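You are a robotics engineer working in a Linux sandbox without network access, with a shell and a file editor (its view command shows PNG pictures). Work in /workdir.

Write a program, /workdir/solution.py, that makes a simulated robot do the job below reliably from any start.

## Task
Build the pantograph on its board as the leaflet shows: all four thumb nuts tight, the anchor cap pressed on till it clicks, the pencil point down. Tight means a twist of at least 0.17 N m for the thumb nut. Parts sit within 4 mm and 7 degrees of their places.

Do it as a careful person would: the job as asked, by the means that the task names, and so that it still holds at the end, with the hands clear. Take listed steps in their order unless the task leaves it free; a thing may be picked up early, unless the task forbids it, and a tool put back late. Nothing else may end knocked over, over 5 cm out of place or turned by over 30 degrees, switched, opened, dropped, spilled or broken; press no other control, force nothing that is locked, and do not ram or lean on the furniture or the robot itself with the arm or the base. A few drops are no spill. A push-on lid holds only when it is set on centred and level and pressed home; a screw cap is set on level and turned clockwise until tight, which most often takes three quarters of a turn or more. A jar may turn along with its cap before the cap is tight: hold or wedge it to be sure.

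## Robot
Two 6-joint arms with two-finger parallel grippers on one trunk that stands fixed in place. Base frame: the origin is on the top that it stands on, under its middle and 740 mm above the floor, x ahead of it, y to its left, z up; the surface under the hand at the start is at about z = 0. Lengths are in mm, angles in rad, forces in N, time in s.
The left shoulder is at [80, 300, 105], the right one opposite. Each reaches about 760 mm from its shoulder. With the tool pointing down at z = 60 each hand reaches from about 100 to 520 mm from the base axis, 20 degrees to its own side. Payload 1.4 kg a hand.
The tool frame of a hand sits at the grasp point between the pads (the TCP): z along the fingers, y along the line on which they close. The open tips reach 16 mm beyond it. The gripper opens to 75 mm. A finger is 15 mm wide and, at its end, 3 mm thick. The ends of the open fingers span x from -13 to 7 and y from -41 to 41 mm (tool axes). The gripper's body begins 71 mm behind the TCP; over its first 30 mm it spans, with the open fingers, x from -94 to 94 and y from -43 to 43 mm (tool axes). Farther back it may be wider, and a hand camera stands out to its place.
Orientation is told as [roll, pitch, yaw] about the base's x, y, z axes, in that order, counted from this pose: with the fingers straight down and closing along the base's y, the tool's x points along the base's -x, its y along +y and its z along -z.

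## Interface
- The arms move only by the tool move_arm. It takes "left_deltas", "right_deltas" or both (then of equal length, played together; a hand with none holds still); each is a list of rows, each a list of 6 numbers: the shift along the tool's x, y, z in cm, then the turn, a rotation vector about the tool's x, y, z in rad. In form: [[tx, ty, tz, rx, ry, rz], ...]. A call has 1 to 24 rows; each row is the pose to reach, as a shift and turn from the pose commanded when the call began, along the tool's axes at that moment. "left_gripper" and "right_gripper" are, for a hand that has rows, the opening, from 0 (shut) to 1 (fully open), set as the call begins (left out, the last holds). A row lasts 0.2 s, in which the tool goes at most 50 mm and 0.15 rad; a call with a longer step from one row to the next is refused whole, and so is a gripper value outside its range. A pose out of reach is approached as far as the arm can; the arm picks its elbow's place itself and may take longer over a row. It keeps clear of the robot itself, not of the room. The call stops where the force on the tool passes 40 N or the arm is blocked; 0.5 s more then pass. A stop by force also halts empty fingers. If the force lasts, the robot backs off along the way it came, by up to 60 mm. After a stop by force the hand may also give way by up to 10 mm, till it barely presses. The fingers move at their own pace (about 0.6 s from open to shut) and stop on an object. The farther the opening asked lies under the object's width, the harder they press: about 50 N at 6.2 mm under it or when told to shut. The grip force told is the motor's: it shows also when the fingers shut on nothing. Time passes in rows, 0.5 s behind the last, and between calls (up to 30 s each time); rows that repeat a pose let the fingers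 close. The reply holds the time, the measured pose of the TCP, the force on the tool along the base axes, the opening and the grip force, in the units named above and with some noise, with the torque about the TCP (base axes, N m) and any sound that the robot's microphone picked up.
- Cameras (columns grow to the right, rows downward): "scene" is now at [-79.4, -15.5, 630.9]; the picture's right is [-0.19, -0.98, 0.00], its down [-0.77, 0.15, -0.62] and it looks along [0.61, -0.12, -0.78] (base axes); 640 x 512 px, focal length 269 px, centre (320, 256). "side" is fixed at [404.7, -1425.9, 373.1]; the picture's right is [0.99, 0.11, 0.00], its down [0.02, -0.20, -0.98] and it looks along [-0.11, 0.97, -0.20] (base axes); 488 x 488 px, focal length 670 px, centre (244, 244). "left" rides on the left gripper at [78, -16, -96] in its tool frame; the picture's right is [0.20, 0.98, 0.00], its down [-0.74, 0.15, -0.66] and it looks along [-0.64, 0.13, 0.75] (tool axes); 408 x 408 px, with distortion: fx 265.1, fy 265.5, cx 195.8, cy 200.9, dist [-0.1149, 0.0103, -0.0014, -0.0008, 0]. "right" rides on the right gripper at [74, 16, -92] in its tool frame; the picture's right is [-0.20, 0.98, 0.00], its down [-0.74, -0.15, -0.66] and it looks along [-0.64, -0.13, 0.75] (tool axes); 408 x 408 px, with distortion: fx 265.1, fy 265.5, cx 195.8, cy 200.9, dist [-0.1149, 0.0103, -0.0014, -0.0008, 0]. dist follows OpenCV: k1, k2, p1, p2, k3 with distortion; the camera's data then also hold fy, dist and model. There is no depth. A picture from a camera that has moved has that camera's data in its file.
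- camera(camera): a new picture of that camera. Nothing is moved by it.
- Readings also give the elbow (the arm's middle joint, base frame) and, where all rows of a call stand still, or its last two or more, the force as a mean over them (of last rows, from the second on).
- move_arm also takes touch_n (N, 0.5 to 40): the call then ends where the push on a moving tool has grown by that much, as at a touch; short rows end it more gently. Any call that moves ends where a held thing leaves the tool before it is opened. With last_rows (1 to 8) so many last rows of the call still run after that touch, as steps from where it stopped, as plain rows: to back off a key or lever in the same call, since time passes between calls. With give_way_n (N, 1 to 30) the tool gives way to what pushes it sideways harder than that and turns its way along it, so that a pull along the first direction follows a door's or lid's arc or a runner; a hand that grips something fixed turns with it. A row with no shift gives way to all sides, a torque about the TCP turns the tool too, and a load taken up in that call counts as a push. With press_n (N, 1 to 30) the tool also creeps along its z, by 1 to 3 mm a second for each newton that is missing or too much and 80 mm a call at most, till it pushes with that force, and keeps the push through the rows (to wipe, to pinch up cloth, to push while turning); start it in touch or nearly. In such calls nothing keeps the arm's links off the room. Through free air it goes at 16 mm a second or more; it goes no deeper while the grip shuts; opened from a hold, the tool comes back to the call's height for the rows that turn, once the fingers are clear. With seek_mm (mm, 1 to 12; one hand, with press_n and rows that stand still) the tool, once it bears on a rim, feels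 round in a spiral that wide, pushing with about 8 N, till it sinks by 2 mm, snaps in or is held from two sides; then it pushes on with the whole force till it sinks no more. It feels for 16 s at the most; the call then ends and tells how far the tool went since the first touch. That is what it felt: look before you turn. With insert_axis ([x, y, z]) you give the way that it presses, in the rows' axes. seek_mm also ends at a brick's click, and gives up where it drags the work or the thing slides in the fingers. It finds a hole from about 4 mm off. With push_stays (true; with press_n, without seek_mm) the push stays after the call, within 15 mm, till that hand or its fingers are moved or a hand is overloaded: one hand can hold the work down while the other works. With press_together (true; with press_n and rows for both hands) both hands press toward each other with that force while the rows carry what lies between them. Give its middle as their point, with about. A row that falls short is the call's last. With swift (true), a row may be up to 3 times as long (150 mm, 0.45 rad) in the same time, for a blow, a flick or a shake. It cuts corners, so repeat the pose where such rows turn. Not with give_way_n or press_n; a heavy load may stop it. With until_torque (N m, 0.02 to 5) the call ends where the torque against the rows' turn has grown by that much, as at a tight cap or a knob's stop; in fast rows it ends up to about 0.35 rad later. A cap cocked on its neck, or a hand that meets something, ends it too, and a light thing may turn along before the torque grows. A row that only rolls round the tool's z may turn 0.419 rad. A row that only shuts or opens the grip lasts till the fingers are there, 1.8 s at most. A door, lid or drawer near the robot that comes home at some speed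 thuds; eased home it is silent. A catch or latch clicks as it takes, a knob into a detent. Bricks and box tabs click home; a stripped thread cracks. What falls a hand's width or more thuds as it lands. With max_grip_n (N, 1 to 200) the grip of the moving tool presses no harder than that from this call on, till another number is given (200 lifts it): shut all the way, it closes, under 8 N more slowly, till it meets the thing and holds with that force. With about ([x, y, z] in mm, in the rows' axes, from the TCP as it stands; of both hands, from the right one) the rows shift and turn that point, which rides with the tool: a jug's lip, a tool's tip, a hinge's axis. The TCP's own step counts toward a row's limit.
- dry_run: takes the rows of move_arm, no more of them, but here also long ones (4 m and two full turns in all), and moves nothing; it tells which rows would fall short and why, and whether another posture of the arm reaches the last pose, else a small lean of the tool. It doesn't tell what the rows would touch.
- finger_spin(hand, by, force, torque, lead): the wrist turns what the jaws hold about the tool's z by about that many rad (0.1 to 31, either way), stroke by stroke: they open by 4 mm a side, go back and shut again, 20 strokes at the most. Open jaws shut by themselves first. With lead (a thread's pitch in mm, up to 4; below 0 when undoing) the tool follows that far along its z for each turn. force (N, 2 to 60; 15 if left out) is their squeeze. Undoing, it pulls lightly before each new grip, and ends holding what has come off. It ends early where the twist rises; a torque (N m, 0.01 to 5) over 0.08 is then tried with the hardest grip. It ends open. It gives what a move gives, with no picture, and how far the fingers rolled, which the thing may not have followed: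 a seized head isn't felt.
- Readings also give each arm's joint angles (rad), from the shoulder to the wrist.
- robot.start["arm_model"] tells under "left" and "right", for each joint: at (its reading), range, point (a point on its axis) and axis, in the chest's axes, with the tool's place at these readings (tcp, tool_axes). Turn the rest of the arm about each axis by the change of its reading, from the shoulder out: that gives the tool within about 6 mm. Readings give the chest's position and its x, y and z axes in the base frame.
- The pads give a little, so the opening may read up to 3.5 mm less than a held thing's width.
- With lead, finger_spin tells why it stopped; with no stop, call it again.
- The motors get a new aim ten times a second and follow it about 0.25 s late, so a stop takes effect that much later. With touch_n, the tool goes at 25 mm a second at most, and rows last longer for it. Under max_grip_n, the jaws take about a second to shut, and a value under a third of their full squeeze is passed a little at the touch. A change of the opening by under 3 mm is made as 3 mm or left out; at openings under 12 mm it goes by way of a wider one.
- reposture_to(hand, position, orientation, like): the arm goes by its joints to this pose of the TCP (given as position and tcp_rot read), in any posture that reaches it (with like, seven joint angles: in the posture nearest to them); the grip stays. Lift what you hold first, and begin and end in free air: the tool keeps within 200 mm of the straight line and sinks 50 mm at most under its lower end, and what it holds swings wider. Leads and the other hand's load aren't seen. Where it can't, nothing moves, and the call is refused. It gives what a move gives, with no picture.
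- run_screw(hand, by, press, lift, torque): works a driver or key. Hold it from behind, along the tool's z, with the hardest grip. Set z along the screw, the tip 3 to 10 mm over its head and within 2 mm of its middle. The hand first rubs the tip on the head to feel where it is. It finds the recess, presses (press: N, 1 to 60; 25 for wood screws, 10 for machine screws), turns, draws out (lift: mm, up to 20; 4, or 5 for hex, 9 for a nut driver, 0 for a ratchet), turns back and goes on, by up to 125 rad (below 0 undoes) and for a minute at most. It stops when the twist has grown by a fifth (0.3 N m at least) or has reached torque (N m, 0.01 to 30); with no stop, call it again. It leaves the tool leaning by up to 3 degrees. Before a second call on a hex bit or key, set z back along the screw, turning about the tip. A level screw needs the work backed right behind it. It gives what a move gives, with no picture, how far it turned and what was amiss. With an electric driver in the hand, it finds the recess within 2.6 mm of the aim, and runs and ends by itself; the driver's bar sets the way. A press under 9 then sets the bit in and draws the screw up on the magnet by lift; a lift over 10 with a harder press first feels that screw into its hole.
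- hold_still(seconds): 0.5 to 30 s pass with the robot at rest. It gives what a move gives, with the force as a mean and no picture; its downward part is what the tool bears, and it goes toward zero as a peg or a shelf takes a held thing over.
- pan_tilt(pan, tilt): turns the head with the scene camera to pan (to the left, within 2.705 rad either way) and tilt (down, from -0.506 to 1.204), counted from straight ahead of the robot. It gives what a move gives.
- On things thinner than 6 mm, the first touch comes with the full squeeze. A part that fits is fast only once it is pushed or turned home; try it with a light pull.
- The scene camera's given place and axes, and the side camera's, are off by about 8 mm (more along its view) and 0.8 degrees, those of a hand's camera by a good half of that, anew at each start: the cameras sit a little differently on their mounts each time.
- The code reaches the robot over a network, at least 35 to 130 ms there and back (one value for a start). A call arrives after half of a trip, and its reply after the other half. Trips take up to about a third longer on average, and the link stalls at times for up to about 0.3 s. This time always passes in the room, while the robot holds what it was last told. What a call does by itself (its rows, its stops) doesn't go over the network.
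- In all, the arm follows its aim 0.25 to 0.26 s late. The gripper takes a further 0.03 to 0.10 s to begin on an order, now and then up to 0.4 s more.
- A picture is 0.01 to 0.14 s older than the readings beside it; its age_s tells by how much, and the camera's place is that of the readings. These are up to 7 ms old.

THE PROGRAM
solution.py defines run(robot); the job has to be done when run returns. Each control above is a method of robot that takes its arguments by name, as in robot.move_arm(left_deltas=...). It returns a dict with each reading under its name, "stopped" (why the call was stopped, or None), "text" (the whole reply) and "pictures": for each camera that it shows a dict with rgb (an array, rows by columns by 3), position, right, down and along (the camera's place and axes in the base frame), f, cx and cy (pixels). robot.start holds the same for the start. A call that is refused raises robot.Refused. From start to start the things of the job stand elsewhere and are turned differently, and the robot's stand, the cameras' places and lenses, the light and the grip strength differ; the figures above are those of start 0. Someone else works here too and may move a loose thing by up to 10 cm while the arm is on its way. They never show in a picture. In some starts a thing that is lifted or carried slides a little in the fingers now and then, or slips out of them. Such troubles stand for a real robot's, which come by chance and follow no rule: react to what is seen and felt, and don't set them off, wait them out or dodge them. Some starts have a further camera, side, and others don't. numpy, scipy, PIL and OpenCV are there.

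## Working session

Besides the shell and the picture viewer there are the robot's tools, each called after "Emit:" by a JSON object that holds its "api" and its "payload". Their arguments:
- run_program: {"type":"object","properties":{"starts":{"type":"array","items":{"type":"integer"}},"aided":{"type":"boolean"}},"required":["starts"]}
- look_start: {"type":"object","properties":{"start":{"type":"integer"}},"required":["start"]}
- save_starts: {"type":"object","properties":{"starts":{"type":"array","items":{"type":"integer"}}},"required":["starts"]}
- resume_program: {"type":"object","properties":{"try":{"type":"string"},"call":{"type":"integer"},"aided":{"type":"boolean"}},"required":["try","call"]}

Start 0 reads:
t: 0.0
left_position: [397.9, 293.2, 112.9]
left_tcp_rot: [-0.016, 0.009, 0.005]
left_contact_force: [0.4, -0.6, 0.1]
left_torque: [-0.02, -0.01, -0.02]
left_gripper_width: 75.0
left_grasp_force: 0.1
left_joint angles: [0.01, 0.438, 0.0, 1.339, 1.374, 1.555, 0.016]
left_elbow: [192.3, 298.9, 343.9]
right_position: [186.3, -628.4, 116.5]
right_tcp_rot: [0.006, 0.014, -0.015]
right_contact_force: [0.7, 0.3, 0.6]
right_torque: [0.01, -0.02, -0.01]
right_gripper_width: 75.0
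right_grasp_force: 0.0
right_joint angles: [-1.089, 0.393, 0.0, 1.391, 1.368, 1.581, -1.072]
right_elbow: [116.1, -407.0, 348.8]
chest position: [0.0, 0.0, 104.9]
chest axes: [[1.0, 0.0, 0.0], [0.0, 1.0, 0.0], [0.0, 0.0, 1.0]]
head pan, tilt: [-0.19, 0.899]
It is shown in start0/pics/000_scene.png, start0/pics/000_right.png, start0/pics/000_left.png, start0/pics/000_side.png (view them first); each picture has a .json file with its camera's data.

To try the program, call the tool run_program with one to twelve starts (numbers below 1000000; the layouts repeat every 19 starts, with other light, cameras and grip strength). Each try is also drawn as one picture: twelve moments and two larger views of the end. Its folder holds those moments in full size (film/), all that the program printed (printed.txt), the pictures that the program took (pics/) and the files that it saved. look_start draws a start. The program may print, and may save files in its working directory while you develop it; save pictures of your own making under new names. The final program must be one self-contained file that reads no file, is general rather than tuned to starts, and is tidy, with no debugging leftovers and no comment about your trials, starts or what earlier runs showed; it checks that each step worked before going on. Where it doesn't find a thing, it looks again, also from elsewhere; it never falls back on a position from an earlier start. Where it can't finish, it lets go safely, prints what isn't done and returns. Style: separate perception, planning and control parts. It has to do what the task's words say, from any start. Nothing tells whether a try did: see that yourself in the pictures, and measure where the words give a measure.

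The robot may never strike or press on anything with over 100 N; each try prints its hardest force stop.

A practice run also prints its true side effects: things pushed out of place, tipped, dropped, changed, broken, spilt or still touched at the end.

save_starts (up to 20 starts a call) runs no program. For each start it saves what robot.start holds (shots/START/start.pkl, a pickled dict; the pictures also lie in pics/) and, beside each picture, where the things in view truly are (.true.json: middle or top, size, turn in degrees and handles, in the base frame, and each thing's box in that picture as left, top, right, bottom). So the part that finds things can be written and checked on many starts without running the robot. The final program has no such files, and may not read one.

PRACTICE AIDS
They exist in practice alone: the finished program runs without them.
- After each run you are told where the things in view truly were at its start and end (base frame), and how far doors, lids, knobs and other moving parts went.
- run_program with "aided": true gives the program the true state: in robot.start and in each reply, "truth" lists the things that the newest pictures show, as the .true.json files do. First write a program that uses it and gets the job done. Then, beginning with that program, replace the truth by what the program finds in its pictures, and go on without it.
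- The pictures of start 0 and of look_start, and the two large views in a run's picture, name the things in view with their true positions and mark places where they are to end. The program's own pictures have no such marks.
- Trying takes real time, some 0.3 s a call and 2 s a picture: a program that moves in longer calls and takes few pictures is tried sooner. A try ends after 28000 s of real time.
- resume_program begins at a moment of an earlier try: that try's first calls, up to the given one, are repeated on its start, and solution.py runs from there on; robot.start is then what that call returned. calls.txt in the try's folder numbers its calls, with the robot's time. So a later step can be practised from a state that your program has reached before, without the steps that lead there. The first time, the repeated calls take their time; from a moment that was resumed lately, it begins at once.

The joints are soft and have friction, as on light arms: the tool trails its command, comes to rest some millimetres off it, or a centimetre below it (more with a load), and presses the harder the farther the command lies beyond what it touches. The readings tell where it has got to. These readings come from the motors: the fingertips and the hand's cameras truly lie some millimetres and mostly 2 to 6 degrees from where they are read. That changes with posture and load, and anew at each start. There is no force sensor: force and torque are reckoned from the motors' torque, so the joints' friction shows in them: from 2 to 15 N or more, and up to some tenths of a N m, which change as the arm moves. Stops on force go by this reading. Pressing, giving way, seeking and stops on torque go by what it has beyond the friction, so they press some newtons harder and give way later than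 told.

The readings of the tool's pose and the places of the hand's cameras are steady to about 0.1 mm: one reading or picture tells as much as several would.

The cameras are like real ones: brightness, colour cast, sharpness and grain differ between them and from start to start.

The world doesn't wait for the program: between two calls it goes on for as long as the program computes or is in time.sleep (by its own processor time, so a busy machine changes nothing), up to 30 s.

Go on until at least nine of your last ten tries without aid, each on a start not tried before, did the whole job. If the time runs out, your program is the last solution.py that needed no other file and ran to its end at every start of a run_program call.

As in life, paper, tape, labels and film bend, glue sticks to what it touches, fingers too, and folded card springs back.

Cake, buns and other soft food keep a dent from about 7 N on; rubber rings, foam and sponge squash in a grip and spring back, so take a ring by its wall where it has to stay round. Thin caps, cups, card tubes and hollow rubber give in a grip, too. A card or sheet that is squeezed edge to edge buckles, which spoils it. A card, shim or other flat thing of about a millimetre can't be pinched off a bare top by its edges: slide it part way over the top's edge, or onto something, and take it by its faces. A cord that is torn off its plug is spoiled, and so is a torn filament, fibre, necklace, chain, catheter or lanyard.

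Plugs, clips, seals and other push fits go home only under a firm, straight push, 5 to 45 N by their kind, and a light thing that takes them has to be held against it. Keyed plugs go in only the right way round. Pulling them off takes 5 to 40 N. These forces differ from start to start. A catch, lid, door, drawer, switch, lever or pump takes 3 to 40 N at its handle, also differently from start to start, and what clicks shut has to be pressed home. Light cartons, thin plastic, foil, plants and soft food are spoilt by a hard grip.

```bash
cd /workdir && ls -laR . | head -50 && cat start0/pics/*.json; nproc; free -g; python3 -c "import cv2, scipy, numpy; print(cv2.__version__, scipy.__version__, numpy.__version__)"; pip list 2>/dev/null
```

```text
.:
total 16
drwxr-xr-x  4 agent agent 4096 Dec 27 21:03 .
drwxr-xr-x 22 root  root  4096 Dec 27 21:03 ..
drwxr-xr-x  2 agent agent 4096 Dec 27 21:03 pics
drwxr-xr-x  3 agent agent 4096 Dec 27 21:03 start0

./pics:
total 8
drwxr-xr-x 2 agent agent 4096 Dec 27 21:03 .
drwxr-xr-x 4 agent agent 4096 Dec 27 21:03 ..

./start0:
total 12
drwxr-xr-x 3 agent agent 4096 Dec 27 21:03 .
drwxr-xr-x 4 agent agent 4096 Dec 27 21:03 ..
drwxr-xr-x 2 agent agent 4096 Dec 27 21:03 pics

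./start0/pics:
total 1232
drwxr-xr-x 2 agent agent   4096 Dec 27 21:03 .
drwxr-xr-x 3 agent agent   4096 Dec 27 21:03 ..
-rw-r--r-- 1 agent agent    275 Jan  1  1970 000_left.json
-rw-r--r-- 1 agent agent 237167 Jan  1  1970 000_left.png
-rw-r--r-- 1 agent agent    276 Jan  1  1970 000_right.json
-rw-r--r-- 1 agent agent 185352 Jan  1  1970 000_right.png
-rw-r--r-- 1 agent agent    195 Jan  1  1970 000_scene.json
-rw-r--r-- 1 agent agent 499688 Jan  1  1970 000_scene.png
-rw-r--r-- 1 agent agent    191 Jan  1  1970 000_side.json
-rw-r--r-- 1 agent agent 310788 Jan  1  1970 000_side.png
{"position": [321.1, 277.9, 210.5], "right": [-0.2084, 0.9779, -0.014], "down": [0.7441, 0.1678, 0.6467], "along": [0.6348, 0.1244, -0.7626], "f": 265.1, "cx": 195.8, "cy": 200.9, "fy": 265.5, "dist": [-0.1149, 0.0103, -0.0014, -0.0008, 0], "model": "radial", "age_s": 0.044}{"position": [113.8, -612.6, 209.5], "right": [0.2187, 0.9758, 0.0011], "down": [0.7453, -0.1678, 0.6453], "along": [0.6298, -0.1403, -0.764], "f": 265.1, "cx": 195.8, "cy": 200.9, "fy": 265.5, "dist": [-0.1149, 0.0103, -0.0014, -0.0008, 0], "model": "radial", "age_s": 0.037}{"position": [-79.4, -15.5, 630.9], "right": [-0.1888, -0.982, 0.0], "down": [-0.7684, 0.1478, -0.6227], "along": [0.6115, -0.1176, -0.7825], "f": 269.4, "cx": 320.0, "cy": 256.0, "age_s": 0.047}{"position": [404.7, -1425.9, 373.1], "right": [0.9939, 0.1102, 0.0], "down": [0.0219, -0.198, -0.98], "along": [-0.108, 0.974, -0.1992], "f": 670.4, "cx": 244.0, "cy": 244.0, "age_s": 0.056}2
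               total        used        free      shared  buff/cache   available
Mem:               3           0           3           0           0           3
Swap:              0           0           0
4.12.0 1.16.1 2.3.5
```

View /workdir/start0/pics/000_scene.png

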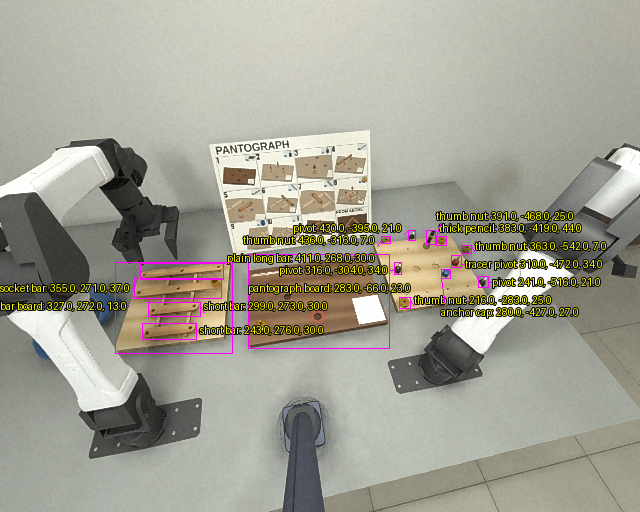

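View /workdir/start0/pics/000_right.png

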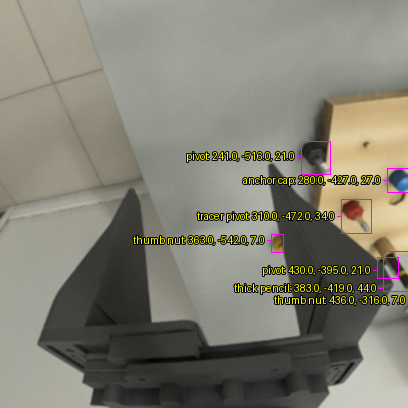

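View /workdir/start0/pics/000_left.png

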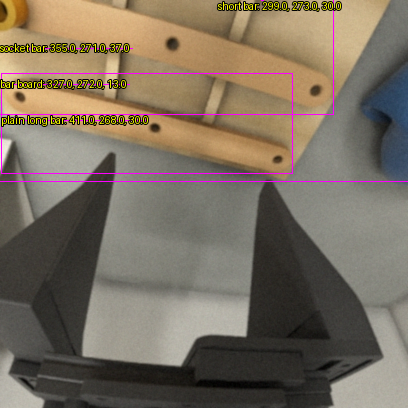

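View /workdir/start0/pics/000_side.png

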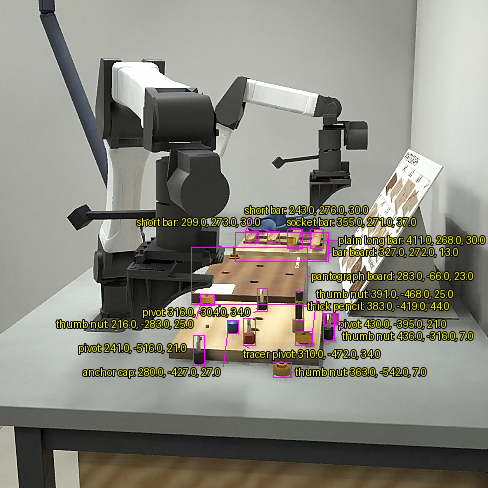

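Emit:
{"api": "save_starts", "payload": {"starts": [0,1,2,3,4,5,6,7,8,9,10,11,12,13,14,15,16,17,18]}}

```text
shots/0: start.pkl, pics/000_scene.true.json, pics/000_right.true.json, pics/000_left.true.json, pics/000_side.true.json
shots/1: start.pkl, pics/000_scene.true.json, pics/000_right.true.json, pics/000_left.true.json, pics/000_side.true.json
shots/2: start.pkl, pics/000_scene.true.json, pics/000_right.true.json, pics/000_left.true.json, pics/000_side.true.json
shots/3: start.pkl, pics/000_scene.true.json, pics/000_right.true.json, pics/000_left.true.json, pics/000_side.true.json
shots/4: start.pkl, pics/000_scene.true.json, pics/000_right.true.json, pics/000_left.true.json, pics/000_side.true.json
shots/5: start.pkl, pics/000_scene.true.json, pics/000_right.true.json, pics/000_left.true.json, pics/000_side.true.json
shots/6: start.pkl, pics/000_scene.true.json, pics/000_right.true.json, pics/000_left.true.json, pics/000_side.true.json
shots/7: start.pkl, pics/000_scene.true.json, pics/000_right.true.json, pics/000_left.true.json, pics/000_side.true.json
shots/8: start.pkl, pics/000_scene.true.json, pics/000_right.true.json, pics/000_left.true.json, pics/000_side.true.json
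shots/9: start.pkl, pics/000_scene.true.json, pics/000_right.true.json, pics/000_left.true.json, pics/000_side.true.json
shots/10: start.pkl, pics/000_scene.true.json, pics/000_right.true.json, pics/000_left.true.json, pics/000_side.true.json
shots/11: start.pkl, pics/000_scene.true.json, pics/000_right.true.json, pics/000_left.true.json, pics/000_side.true.json
shots/12: start.pkl, pics/000_scene.true.json, pics/000_right.true.json, pics/000_left.true.json, pics/000_side.true.json
shots/13: start.pkl, pics/000_scene.true.json, pics/000_right.true.json, pics/000_left.true.json, pics/000_side.true.json
shots/14: start.pkl, pics/000_scene.true.json, pics/000_right.true.json, pics/000_left.true.json, pics/000_side.true.json
shots/15: start.pkl, pics/000_scene.true.json, pics/000_right.true.json, pics/000_left.true.json, pics/000_side.true.json
shots/16: start.pkl, pics/000_scene.true.json, pics/000_right.true.json, pics/000_left.true.json, pics/000_side.true.json
shots/17: start.pkl, pics/000_scene.true.json, pics/000_right.true.json, pics/000_left.true.json, pics/000_side.true.json
shots/18: start.pkl, pics/000_scene.true.json, pics/000_right.true.json, pics/000_left.true.json, pics/000_side.true.json
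```

```bash
cd /workdir && ls -R shots/0; cat shots/0/pics/000_scene.true.json; python3 -c "
import pickle
d=pickle.load(open('shots/0/start.pkl','rb'))
for k,v in d.items():
    if k=='pictures':
        for c,p in v.items(): print(c,{a:(b if a!='rgb' else b.shape) for a,b in p.items()})
    else: print(k,repr(v))
"
```

```text
shots/0:
pics
start.pkl

shots/0/pics:
000_left.json
000_left.png
000_left.true.json
000_right.json
000_right.png
000_right.true.json
000_scene.json
000_scene.png
000_scene.true.json
000_side.json
000_side.png
000_side.true.json
{"time_s": 0.0, "things": [{"name": "pantograph board", "centre": [283.0, -66.0, 23.0], "size": [330.0, 210.0, 46.0], "yaw": -91.0, "tilt": 0, "foot_top_z": [0.0, 46.0], "box": [248, 254, 389, 348]}, {"name": "pivot", "centre": [316.0, -304.0, 34.0], "size": [16.0, 18.0, 42.0], "yaw": -92.0, "tilt": 0, "foot_top_z": [13.0, 55.0], "box": [394, 262, 401, 274]}, {"name": "pivot", "centre": [241.0, -516.0, 21.0], "size": [16.0, 18.0, 42.0], "yaw": 125.0, "tilt": 0, "foot_top_z": [0.0, 42.0], "box": [478, 276, 488, 287]}, {"name": "pivot", "centre": [430.0, -395.0, 21.0], "size": [16.0, 18.0, 42.0], "yaw": 118.0, "tilt": 0, "foot_top_z": [0.0, 42.0], "box": [408, 230, 415, 240]}, {"name": "tracer pivot", "centre": [310.0, -472.0, 34.0], "size": [16.0, 18.0, 42.0], "yaw": -92.0, "tilt": 0, "foot_top_z": [13.0, 55.0], "box": [451, 255, 461, 267]}, {"name": "plain long bar", "centre": [411.0, 268.0, 30.0], "size": [212.0, 22.0, 8.0], "yaw": -93.0, "tilt": 0, "foot_top_z": [26.0, 34.0], "box": [140, 263, 223, 279]}, {"name": "socket bar", "centre": [355.0, 271.0, 37.0], "size": [212.0, 22.0, 22.0], "yaw": -93.0, "tilt": 0, "foot_top_z": [26.0, 48.0], "box": [134, 278, 221, 298]}, {"name": "short bar", "centre": [299.0, 273.0, 30.0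], "size": [117.0, 22.0, 8.0], "yaw": -93.0, "tilt": 0, "foot_top_z": [26.0, 34.0], "box": [148, 302, 200, 316]}, {"name": "short bar", "centre": [243.0, 276.0, 30.0], "size": [117.0, 22.0, 8.0], "yaw": -93.0, "tilt": 0, "foot_top_z": [26.0, 34.0], "box": [142, 323, 196, 339]}, {"name": "thick pencil", "centre": [383.0, -419.0, 44.0], "size": [11.0, 11.0, 80.0], "yaw": -92.0, "tilt": 1, "foot_top_z": [4.0, 84.0], "box": [426, 230, 435, 244]}, {"name": "thumb nut", "centre": [216.0, -283.0, 25.0], "size": [25.0, 25.0, 14.0], "yaw": -111.0, "tilt": 0, "foot_top_z": [18.0, 32.0], "box": [399, 297, 410, 308]}, {"name": "thumb nut", "centre": [436.0, -316.0, 7.0], "size": [25.0, 25.0, 14.0], "yaw": 166.0, "tilt": 0, "foot_top_z": [0.0, 14.0], "box": [381, 236, 390, 243]}, {"name": "thumb nut", "centre": [363.0, -542.0, 7.0], "size": [25.0, 25.0, 14.0], "yaw": 155.0, "tilt": 180, "foot_top_z": [0.0, 14.0], "box": [461, 245, 471, 253]}, {"name": "thumb nut", "centre": [391.0, -468.0, 25.0], "size": [25.0, 25.0, 14.0], "yaw": -6.0, "tilt": 0, "foot_top_z": [18.0, 32.0], "box": [436, 236, 446, 245]}, {"name": "anchor cap", "centre": [280.0, -427.0, 27.0], "size": [18.0, 18.0, 18.0], "yaw": -166.0, "tilt": 0, "foot_top_z": [18.0, 36.0], "box": [441, 269, 450, 278]}, {"name": "bar board", "centre": [327.0, 272.0, 13.0], "size": [240.0, 220.0, 26.0], "yaw": -93.0, "tilt": 0, "foot_top_z": [0.0, 26.0], "box": [115, 262, 232, 353]}]}stopped None
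text 't: 0.0\nleft_position: [397.9, 293.2, 112.9]\nleft_tcp_rot: [-0.016, 0.009, 0.005]\nleft_contact_force: [0.4, -0.6, 0.1]\nleft_torque: [-0.02, -0.01, -0.02]\nleft_gripper_width: 75.0\nleft_grasp_force: 0.1\nleft_joint angles: [0.01, 0.438, 0.0, 1.339, 1.374, 1.555, 0.016]\nleft_elbow: [192.3, 298.9, 343.9]\nright_position: [186.3, -628.4, 116.5]\nright_tcp_rot: [0.006, 0.014, -0.015]\nright_contact_force: [0.7, 0.3, 0.6]\nright_torque: [0.01, -0.02, -0.01]\nright_gripper_width: 75.0\nright_grasp_force: 0.0\nright_joint angles: [-1.089, 0.393, 0.0, 1.391, 1.368, 1.581, -1.072]\nright_elbow: [116.1, -407.0, 348.8]\nchest position: [0.0, 0.0, 104.9]\nchest axes: [[1.0, 0.0, 0.0], [0.0, 1.0, 0.0], [0.0, 0.0, 1.0]]\nhead pan, tilt: [-0.19, 0.899]'
t 0.0
left_position [397.9, 293.2, 112.9]
left_tcp_rot [-0.016, 0.009, 0.005]
left_contact_force [0.4, -0.6, 0.1]
left_torque [-0.02, -0.01, -0.02]
left_gripper_width 75.0
left_grasp_force 0.1
left_joint angles [0.01, 0.438, 0.0, 1.339, 1.374, 1.555, 0.016]
left_elbow [192.3, 298.9, 343.9]
right_position [186.3, -628.4, 116.5]
right_tcp_rot [0.006, 0.014, -0.015]
right_contact_force [0.7, 0.3, 0.6]
right_torque [0.01, -0.02, -0.01]
right_gripper_width 75.0
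right_grasp_force 0.0
right_joint angles [-1.089, 0.393, 0.0, 1.391, 1.368, 1.581, -1.072]
right_elbow [116.1, -407.0, 348.8]
chest position [0.0, 0.0, 104.9]
chest axes [[1.0, 0.0, 0.0], [0.0, 1.0, 0.0], [0.0, 0.0, 1.0]]
head pan, tilt [-0.19, 0.899]
scene {'position': array([-79.4, -15.5, 630.9]), 'right': array([-0.1888, -0.982 ,  0.    ]), 'down': array([-0.7684,  0.1478, -0.6227]), 'along': array([ 0.6115, -0.1176, -0.7825]), 'f': 269.4, 'cx': 320.0, 'cy': 256.0, 'age_s': 0.047, 'rgb': (512, 640, 3)}
right {'position': array([ 113.8, -612.6,  209.5]), 'right': array([0.2187, 0.9758, 0.0011]), 'down': array([ 0.7453, -0.1678,  0.6453]), 'along': array([ 0.6298, -0.1403, -0.764 ]), 'f': 265.1, 'cx': 195.8, 'cy': 200.9, 'fy': 265.5, 'dist': array([-0.1149,  0.0103, -0.0014, -0.0008,  0.    ]), 'model': 'radial', 'age_s': 0.037, 'rgb': (408, 408, 3)}
left {'position': array([321.1, 277.9, 210.5]), 'right': array([-0.2084,  0.9779, -0.014 ]), 'down': array([0.7441, 0.1678, 0.6467]), 'along': array([ 0.6348,  0.1244, -0.7626]), 'f': 265.1, 'cx': 195.8, 'cy': 200.9, 'fy': 265.5, 'dist': array([-0.1149,  0.0103, -0.0014, -0.0008,  0.    ]), 'model': 'radial', 'age_s': 0.044, 'rgb': (408, 408, 3)}
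side {'position': array([  404.7, -1425.9,   373.1]), 'right': array([0.9939, 0.1102, 0.    ]), 'down': array([ 0.0219, -0.198 , -0.98  ]), 'along': array([-0.108 ,  0.974 , -0.1992]), 'f': 670.4, 'cx': 244.0, 'cy': 244.0, 'age_s': 0.056, 'rgb': (488, 488, 3)}
arm_model {'left': {'at': [0.01012, 0.43773, 0.0, 1.33884, 1.3741, 1.55456, 0.01571], 'range': [[-2.58309, 3.01942], [-1.53589, 2.05949], [0.0, 0.0], [0.03491, 3.05433], [-1.53589, 1.53589], [0.03491, 3.10669], [-2.05949, 2.05949]], 'point': [[60.0, 300.0, -40.9], [80.0, 299.8, 0.0], [80.0, 299.8, 0.0], [191.9, 298.6, 239.2], [444.0, 296.1, 247.8], [482.8, 295.7, 173.5], [443.0, 295.6, 138.6]], 'axis': [[0.0, 0.0, -1.0], [0.0101, 1.0, 0.0], [0.0, 0.0, 0.0], [0.0101, 1.0, 0.0], [0.0101, 1.0, 0.0], [0.9999, -0.0101, -0.0091], [0.0092, 0.0162, 0.9998]], 'slides': [False, False, False, False, False, False, False], 'tcp': [397.8, 293.2, 8.0], 'tool_axes': [[-0.9999, -0.0057, 0.0093], [-0.0059, 0.9999, -0.0161], [-0.0092, -0.0162, -0.9998]]}, 'right': {'at': [-1.08856, 0.392, 0.0, 1.39155, 1.36886, 1.58127, -1.0725], 'range': [[-2.58309, 3.01942], [-1.53589, 2.05949], [0.0, 0.0], [0.03491, 3.05433], [-1.53589, 1.53589], [0.03491, 3.10669], [-2.05949, 2.05949]], 'point': [[60.0, -300.0, -40.9], [69.3, -317.7, 0.0], [69.3, -317.7, 0.0], [116.1, -407.1, 244.0], [233.0, -630.4, 250.9], [250.9, -664.8, 176.5], [232.1, -629.6, 141.6]], 'axis': [[0.0, 0.0, 1.0], [0.8859, 0.4638, 0.0], [0.0, 0.0, 0.0], [0.8859, 0.4638, 0.0], [0.8859, 0.4638, 0.0], [-0.4638, 0.8859, 0.0107], [-0.0142, 0.0046, -0.9999]], 'slides': [False, False, False, False, False, False, False], 'tcp': [186.3, -628.3, 11.3], 'tool_axes': [[-0.9998, 0.016, 0.0142], [0.016, 0.9999, 0.0044], [-0.0142, 0.0046, -0.9999]]}}
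```

```bash
cd /workdir && mkdir -p tmp && cat > tmp/mont.py <<'E'
import pickle, numpy as np, cv2, json
ims=[]
for s in range(19):
    d=pickle.load(open(f'shots/{s}/start.pkl','rb'))
    im=d['pictures']['scene']['rgb'][:,:,::-1].copy()
    cv2.putText(im,str(s),(10,30),0,1,(0,0,255),2)
    ims.append(im)
    print(s,list(d['pictures']),d['head pan, tilt'],d['left_position'],d['right_position'],d['pictures']['scene']['position'],d['pictures']['scene']['f'],d['pictures']['scene']['rgb'].shape,d['pictures']['left']['rgb'].shape, d['chest position'])
ims.append(np.zeros_like(ims[0]))
for k in range(0,20,6):
    l=ims[k:k+6]
    while len(l)<6:l.append(np.zeros_like(ims[0]))
    cv2.imwrite(f'tmp/m{k//6}.png',np.vstack([np.hstack(l[:3]),np.hstack(l[3:])]))
for s in range(19):
    t=json.load(open(f'shots/{s}/pics/000_scene.true.json'))
    print('---',s)
    for x in t['things']: print('  ',x['name'],x['centre'],x['size'],x['yaw'],x['tilt'])
E
python3 tmp/mont.py | head -120
```

```text
0 ['scene', 'right', 'left', 'side'] [-0.19, 0.899] [397.9, 293.2, 112.9] [186.3, -628.4, 116.5] [-79.4 -15.5 630.9] 269.4 (512, 640, 3) (408, 408, 3) [0.0, 0.0, 104.9]
1 ['scene', 'right', 'left', 'side'] [0.124, 1.112] [277.6, 454.5, 113.9] [398.1, -293.3, 121.9] [-93.7   8.2 615. ] 253.0 (512, 640, 3) (408, 408, 3) [0.0, -0.1, 105.0]
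2 ['scene', 'right', 'left', 'side'] [0.197, 1.121] [265.8, 467.9, 113.7] [397.8, -294.2, 121.7] [-95.1  12.9 614.4] 261.8 (512, 640, 3) (408, 408, 3) [0.1, -0.0, 105.1]
3 ['scene', 'right', 'left', 'side'] [0.346, 1.18] [397.9, 293.9, 113.0] [397.7, -294.6, 121.8] [-102.2   20.8  610.6] 274.2 (512, 640, 3) (408, 408, 3) [-0.1, -0.1, 105.0]
4 ['scene', 'right', 'left', 'side'] [0.176, 1.012] [262.3, 472.5, 113.0] [398.4, -294.3, 121.7] [-86.7  13.1 622.1] 314.0 (512, 640, 3) (408, 408, 3) [-0.0, -0.1, 105.0]
5 ['scene', 'right', 'left', 'side'] [0.215, 0.862] [250.7, 482.6, 112.4] [397.7, -293.8, 121.3] [-77.6  18.1 633.9] 301.7 (512, 640, 3) (408, 408, 3) [-0.1, 0.2, 105.0]
6 ['scene', 'right', 'left', 'side'] [-0.094, 0.822] [397.5, 294.0, 113.5] [176.8, -530.0, 122.3] [-73.7  -8.2 637.4] 276.8 (512, 640, 3) (408, 408, 3) [0.1, -0.2, 105.0]
7 ['scene', 'right', 'left', 'side'] [-0.033, 0.981] [395.5, 292.9, 118.4] [399.7, -293.3, 121.2] [-83.4  -2.5 624.5] 302.9 (512, 640, 3) (408, 408, 3) [-0.3, -0.1, 105.1]
8 ['scene', 'right', 'left', 'side'] [0.152, 0.923] [397.1, 293.2, 112.8] [397.8, -293.8, 121.1] [-80.3  12.1 629. ] 272.5 (512, 640, 3) (408, 408, 3) [0.1, -0.1, 105.0]
9 ['scene', 'right', 'left', 'side'] [0.211, 0.949] [268.1, 465.0, 111.1] [398.0, -293.8, 121.2] [-82.9  16.4 626.8] 319.8 (512, 640, 3) (408, 408, 3) [0.0, 0.1, 105.0]
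10 ['scene', 'right', 'left', 'side'] [0.089, 0.885] [398.1, 293.2, 113.1] [397.0, -294.3, 122.1] [-77.3   7.4 632.1] 295.8 (512, 640, 3) (408, 408, 3) [0.1, -0.0, 105.0]
11 ['scene', 'right', 'left', 'side'] [0.042, 1.021] [395.2, 293.0, 116.2] [398.1, -294.6, 121.0] [-86.3   3.1 621.4] 309.3 (512, 640, 3) (408, 408, 3) [-0.0, -0.1, 105.0]
12 ['scene', 'right', 'left', 'side'] [-0.072, 0.86] [398.0, 293.8, 113.1] [187.7, -629.5, 116.7] [-75.8  -6.1 634.1] 249.9 (512, 640, 3) (408, 408, 3) [-0.1, -0.1, 105.1]
13 ['scene', 'right', 'left', 'side'] [0.073, 0.78] [397.4, 293.0, 112.9] [398.7, -294.1, 121.7] [-71.2   6.5 641. ] 249.9 (512, 640, 3) (408, 408, 3) [-0.0, 0.0, 105.0]
14 ['scene', 'right', 'left', 'side'] [0.079, 1.018] [398.0, 292.4, 115.2] [397.4, -294.0, 121.2] [-86.2   5.8 621.6] 260.2 (512, 640, 3) (408, 408, 3) [-0.1, -0.1, 105.0]
15 ['scene', 'right', 'left', 'side'] [0.152, 0.836] [259.2, 475.2, 113.1] [398.1, -294.5, 121.4] [-75.1  12.9 636.2] 303.2 (512, 640, 3) (408, 408, 3) [-0.1, -0.1, 105.0]
16 ['scene', 'right', 'left', 'side'] [-0.065, 0.97] [397.2, 293.6, 113.1] [399.1, -294.5, 121.2] [-82.8  -5.  625.2] 277.2 (512, 640, 3) (408, 408, 3) [-0.0, 0.1, 105.1]
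17 ['scene', 'right', 'left', 'side'] [-0.037, 0.941] [398.2, 292.7, 113.7] [398.1, -293.9, 121.5] [-80.7  -3.  627.5] 288.5 (512, 640, 3) (408, 408, 3) [0.1, 0.0, 105.1]
18 ['scene', 'right', 'left', 'side'] [0.026, 1.026] [397.6, 292.8, 113.2] [397.8, -293.7, 121.8] [-86.7   1.9 621. ] 295.5 (512, 640, 3) (408, 408, 3) [-0.0, -0.1, 104.9]
--- 0
   pantograph board [283.0, -66.0, 23.0] [330.0, 210.0, 46.0] -91.0 0
   pivot [316.0, -304.0, 34.0] [16.0, 18.0, 42.0] -92.0 0
   pivot [241.0, -516.0, 21.0] [16.0, 18.0, 42.0] 125.0 0
   pivot [430.0, -395.0, 21.0] [16.0, 18.0, 42.0] 118.0 0
   tracer pivot [310.0, -472.0, 34.0] [16.0, 18.0, 42.0] -92.0 0
   plain long bar [411.0, 268.0, 30.0] [212.0, 22.0, 8.0] -93.0 0
   socket bar [355.0, 271.0, 37.0] [212.0, 22.0, 22.0] -93.0 0
   short bar [299.0, 273.0, 30.0] [117.0, 22.0, 8.0] -93.0 0
   short bar [243.0, 276.0, 30.0] [117.0, 22.0, 8.0] -93.0 0
   thick pencil [383.0, -419.0, 44.0] [11.0, 11.0, 80.0] -92.0 1
   thumb nut [216.0, -283.0, 25.0] [25.0, 25.0, 14.0] -111.0 0
   thumb nut [436.0, -316.0, 7.0] [25.0, 25.0, 14.0] 166.0 0
   thumb nut [363.0, -542.0, 7.0] [25.0, 25.0, 14.0] 155.0 180
   thumb nut [391.0, -468.0, 25.0] [25.0, 25.0, 14.0] -6.0 0
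   anchor cap [280.0, -427.0, 27.0] [18.0, 18.0, 18.0] -166.0 0
   bar board [327.0, 272.0, 13.0] [240.0, 220.0, 26.0] -93.0 0
--- 1
   pantograph board [308.0, 78.0, 23.0] [330.0, 210.0, 46.0] -85.0 0
   pivot [205.0, -164.0, 21.0] [16.0, 18.0, 42.0] 120.0 0
   pivot [330.0, -207.0, 34.0] [16.0, 18.0, 42.0] -90.0 0
   pivot [449.0, -206.0, 21.0] [16.0, 18.0, 42.0] 113.0 0
   tracer pivot [360.0, -371.0, 21.0] [16.0, 18.0, 42.0] -146.0 0
   plain long bar [358.0, 426.0, 30.0] [212.0, 22.0, 8.0] -81.0 0
   socket bar [303.0, 418.0, 37.0] [212.0, 22.0, 22.0] -81.0 0
   short bar [247.0, 409.0, 30.0] [117.0, 22.0, 8.0] -81.0 0
   short bar [192.0, 401.0, 30.0] [117.0, 22.0, 8.0] -81.0 0
   thick pencil [401.0, -264.0, 44.0] [11.0, 11.0, 80.0] -90.0 1
   thumb nut [363.0, -169.0, 25.0] [25.0, 25.0, 14.0] -20.0 0
   thumb nut [255.0, -207.0, 25.0] [25.0, 25.0, 14.0] -90.0 0
   thumb nut [294.0, -297.0, 25.0] [25.0, 25.0, 14.0] 95.0 0
   thumb nut [414.0, -362.0, 12.0] [25.0, 25.0, 14.0] -179.0 90
   anchor cap [208.0, -361.0, 9.0] [18.0, 18.0, 18.0] -47.0 90
   bar board [275.0, 413.0, 13.0] [240.0, 220.0, 26.0] -81.0 0
--- 2
   pantograph board [326.0, 139.0, 23.0] [330.0, 210.0, 46.0] -90.0 0
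   pivot [307.0, -121.0, 34.0] [16.0, 18.0, 42.0] -100.0 0
   pivot [297.0, -177.0, 34.0] [16.0, 18.0, 42.0] -100.0 0
   pivot [448.0, -208.0, 21.0] [16.0, 18.0, 42.0] 86.0 0
   tracer pivot [450.0, -255.0, 21.0] [16.0, 18.0, 42.0] 115.0 0
   plain long bar [408.0, 462.0, 30.0] [212.0, 22.0, 8.0] -95.0 0
   socket bar [353.0, 467.0, 37.0] [212.0, 22.0, 22.0] -95.0 0
   short bar [297.0, 472.0, 30.0] [117.0, 22.0, 8.0] -95.0 0
   short bar [241.0, 476.0, 30.0] [117.0, 22.0, 8.0] -95.0 0
   thick pencil [357.0, -245.0, 44.0] [11.0, 11.0, 80.0] -100.0 1
   thumb nut [197.0, -93.0, 25.0] [25.0, 25.0, 14.0] 173.0 0
   thumb nut [354.0, -142.0, 25.0] [25.0, 25.0, 14.0] 137.0 0
   thumb nut [343.0, -349.0, 12.0] [25.0, 25.0, 14.0] -10.0 90
   thumb nut [262.0, -283.0, 25.0] [25.0, 25.0, 14.0] -56.0 0
   anchor cap [467.0, -181.0, 9.0] [18.0, 18.0, 18.0] 51.0 88
   bar board [325.0, 469.0, 13.0] [240.0, 220.0, 26.0] -95.0 0
--- 3
   pantograph board [280.0, 183.0, 23.0] [330.0, 210.0, 46.0] -87.0 0
   pivot [304.0, -69.0, 34.0] [16.0, 18.0, 42.0] -96.0 0
   pivot [409.0, -215.0, 21.0] [16.0, 18.0, 42.0] 145.0 0
   pivot [293.0, -180.0, 34.0] [16.0, 18.0, 42.0] -96.0 0
   tracer pivot [287.0, -236.0, 34.0] [16.0, 18.0, 42.0] -96.0 0
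   plain long bar [369.0, 540.0, 30.0] [212.0, 22.0, 8.0] -87.0 0
   socket bar [313.0, 537.0, 37.0] [212.0, 22.0, 22.0] -87.0 0
   short bar [257.0, 533.0, 30.0] [117.0, 22.0, 8.0] -87.0 0
   short bar [202.0, 530.0, 30.0] [117.0, 22.0, 8.0] -87.0 0
   thick pencil [363.0, -188.0, 44.0] [11.0, 11.0, 80.0] -96.0 1
   thumb nut [238.0, -41.0, 25.0] [25.0, 25.0, 14.0] 129.0 0
   thumb nut [253.0, -167.0, 25.0] [25.0, 25.0, 14.0] -90.0 0
   thumb nut [349.0, -274.0, 25.0] [25.0, 25.0, 14.0] -152.0 0
   thumb nut [202.0, -273.0, 11.0] [25.0, 25.0, 14.0] 179.0 52
   anchor cap [250.0, -281.0, 9.0] [18.0, 18.0, 18.0] 56.0 0
   leaflet [546.0, 186.0, 133.0] [420.0, 193.0, 265.0] -86.0 0
--- 4
   pantograph board [362.0, 131.0, 23.0] [330.0, 210.0, 46.0] -92.0 0
   pivot [380.0, -101.0, 34.0] [16.0, 18.0, 42.0] -90.0 0
   pivot [495.0, -199.0, 21.0] [16.0, 18.0, 42.0] 45.0 0
   pivot [315.0, -315.0, 21.0] [16.0, 18.0, 42.0] 69.0 0
   tracer pivot [267.0, -315.0, 21.0] [16.0, 18.0, 42.0] 19.0 0
   plain long bar [407.0, 470.0, 30.0] [212.0, 22.0, 8.0] -83.0 0
   socket bar [352.0, 463.0, 37.0] [212.0, 22.0, 22.0] -83.0 0
   short bar [296.0, 456.0, 30.0] [117.0, 22.0, 8.0] -83.0 0
   short bar [241.0, 450.0, 30.0] [117.0, 22.0, 8.0] -83.0 0
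   thick pencil [451.0, -214.0, 44.0] [11.0, 11.0, 80.0] -90.0 1
   thumb nut [234.0, -99.0, 7.0] [25.0, 25.0, 14.0] 142.0 0
   thumb nut [411.0, -317.0, 9.0] [25.0, 25.0, 14.0] 160.0 28
   thumb nut [343.0, -190.0, 25.0] [25.0, 25.0, 14.0] -70.0 0
   thumb nut [483.0, -149.0, 25.0] [25.0, 25.0, 14.0] 76.0 0
   anchor cap [419.0, -248.0, 27.0] [18.0, 18.0, 18.0] 1.0 0
   bar board [324.0, 460.0, 13.0] [240.0, 220.0, 26.0] -83.0 0
--- 5
   pantograph board [376.0, 142.0, 23.0] [330.0, 210.0, 46.0] -91.0 0
   pivot [380.0, -101.0, 34.0] [16.0, 18.0, 42.0] -90.0 0
   pivot [497.0, -220.0, 21.0] [16.0, 18.0, 42.0] -39.0 0
   pivot [339.0, -315.0, 21.0] [16.0, 18.0, 42.0] 30.0 0
   tracer pivot [380.0, -269.0, 34.0] [16.0, 18.0, 42.0] -90.0 0
   plain long bar [420.0, 475.0, 30.0] [212.0, 22.0, 8.0] -92.0 0
   socket bar [364.0, 477.0, 37.0] [212.0, 22.0, 22.0] -92.0 0
   short bar [308.0, 479.0, 30.0] [117.0, 22.0, 8.0] -92.0 0
   short bar [252.0, 480.0, 30.0] [117.0, 22.0, 8.0] -92.0 0
   thick pencil [451.0, -214.0, 44.0] [11.0, 11.0, 80.0] -90.0 1
   thumb nut [283.0, -89.0, 25.0] [25.0, 25.0, 14.0] -32.0 0
   thumb nut [388.0, -179.0, 25.0] [25.0, 25.0, 14.0] -95.0 0
   thumb nut [443.0, -90.0, 25.0] [25.0, 25.0, 14.0] -146.0 0
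   thumb nut [483.0, -273.0, 25.0] [25.0, 25.0, 14.0] -147.0 0
   anchor cap [317.0, -205.0, 27.0] [18.0, 18.0, 18.0] 39.0 0
```

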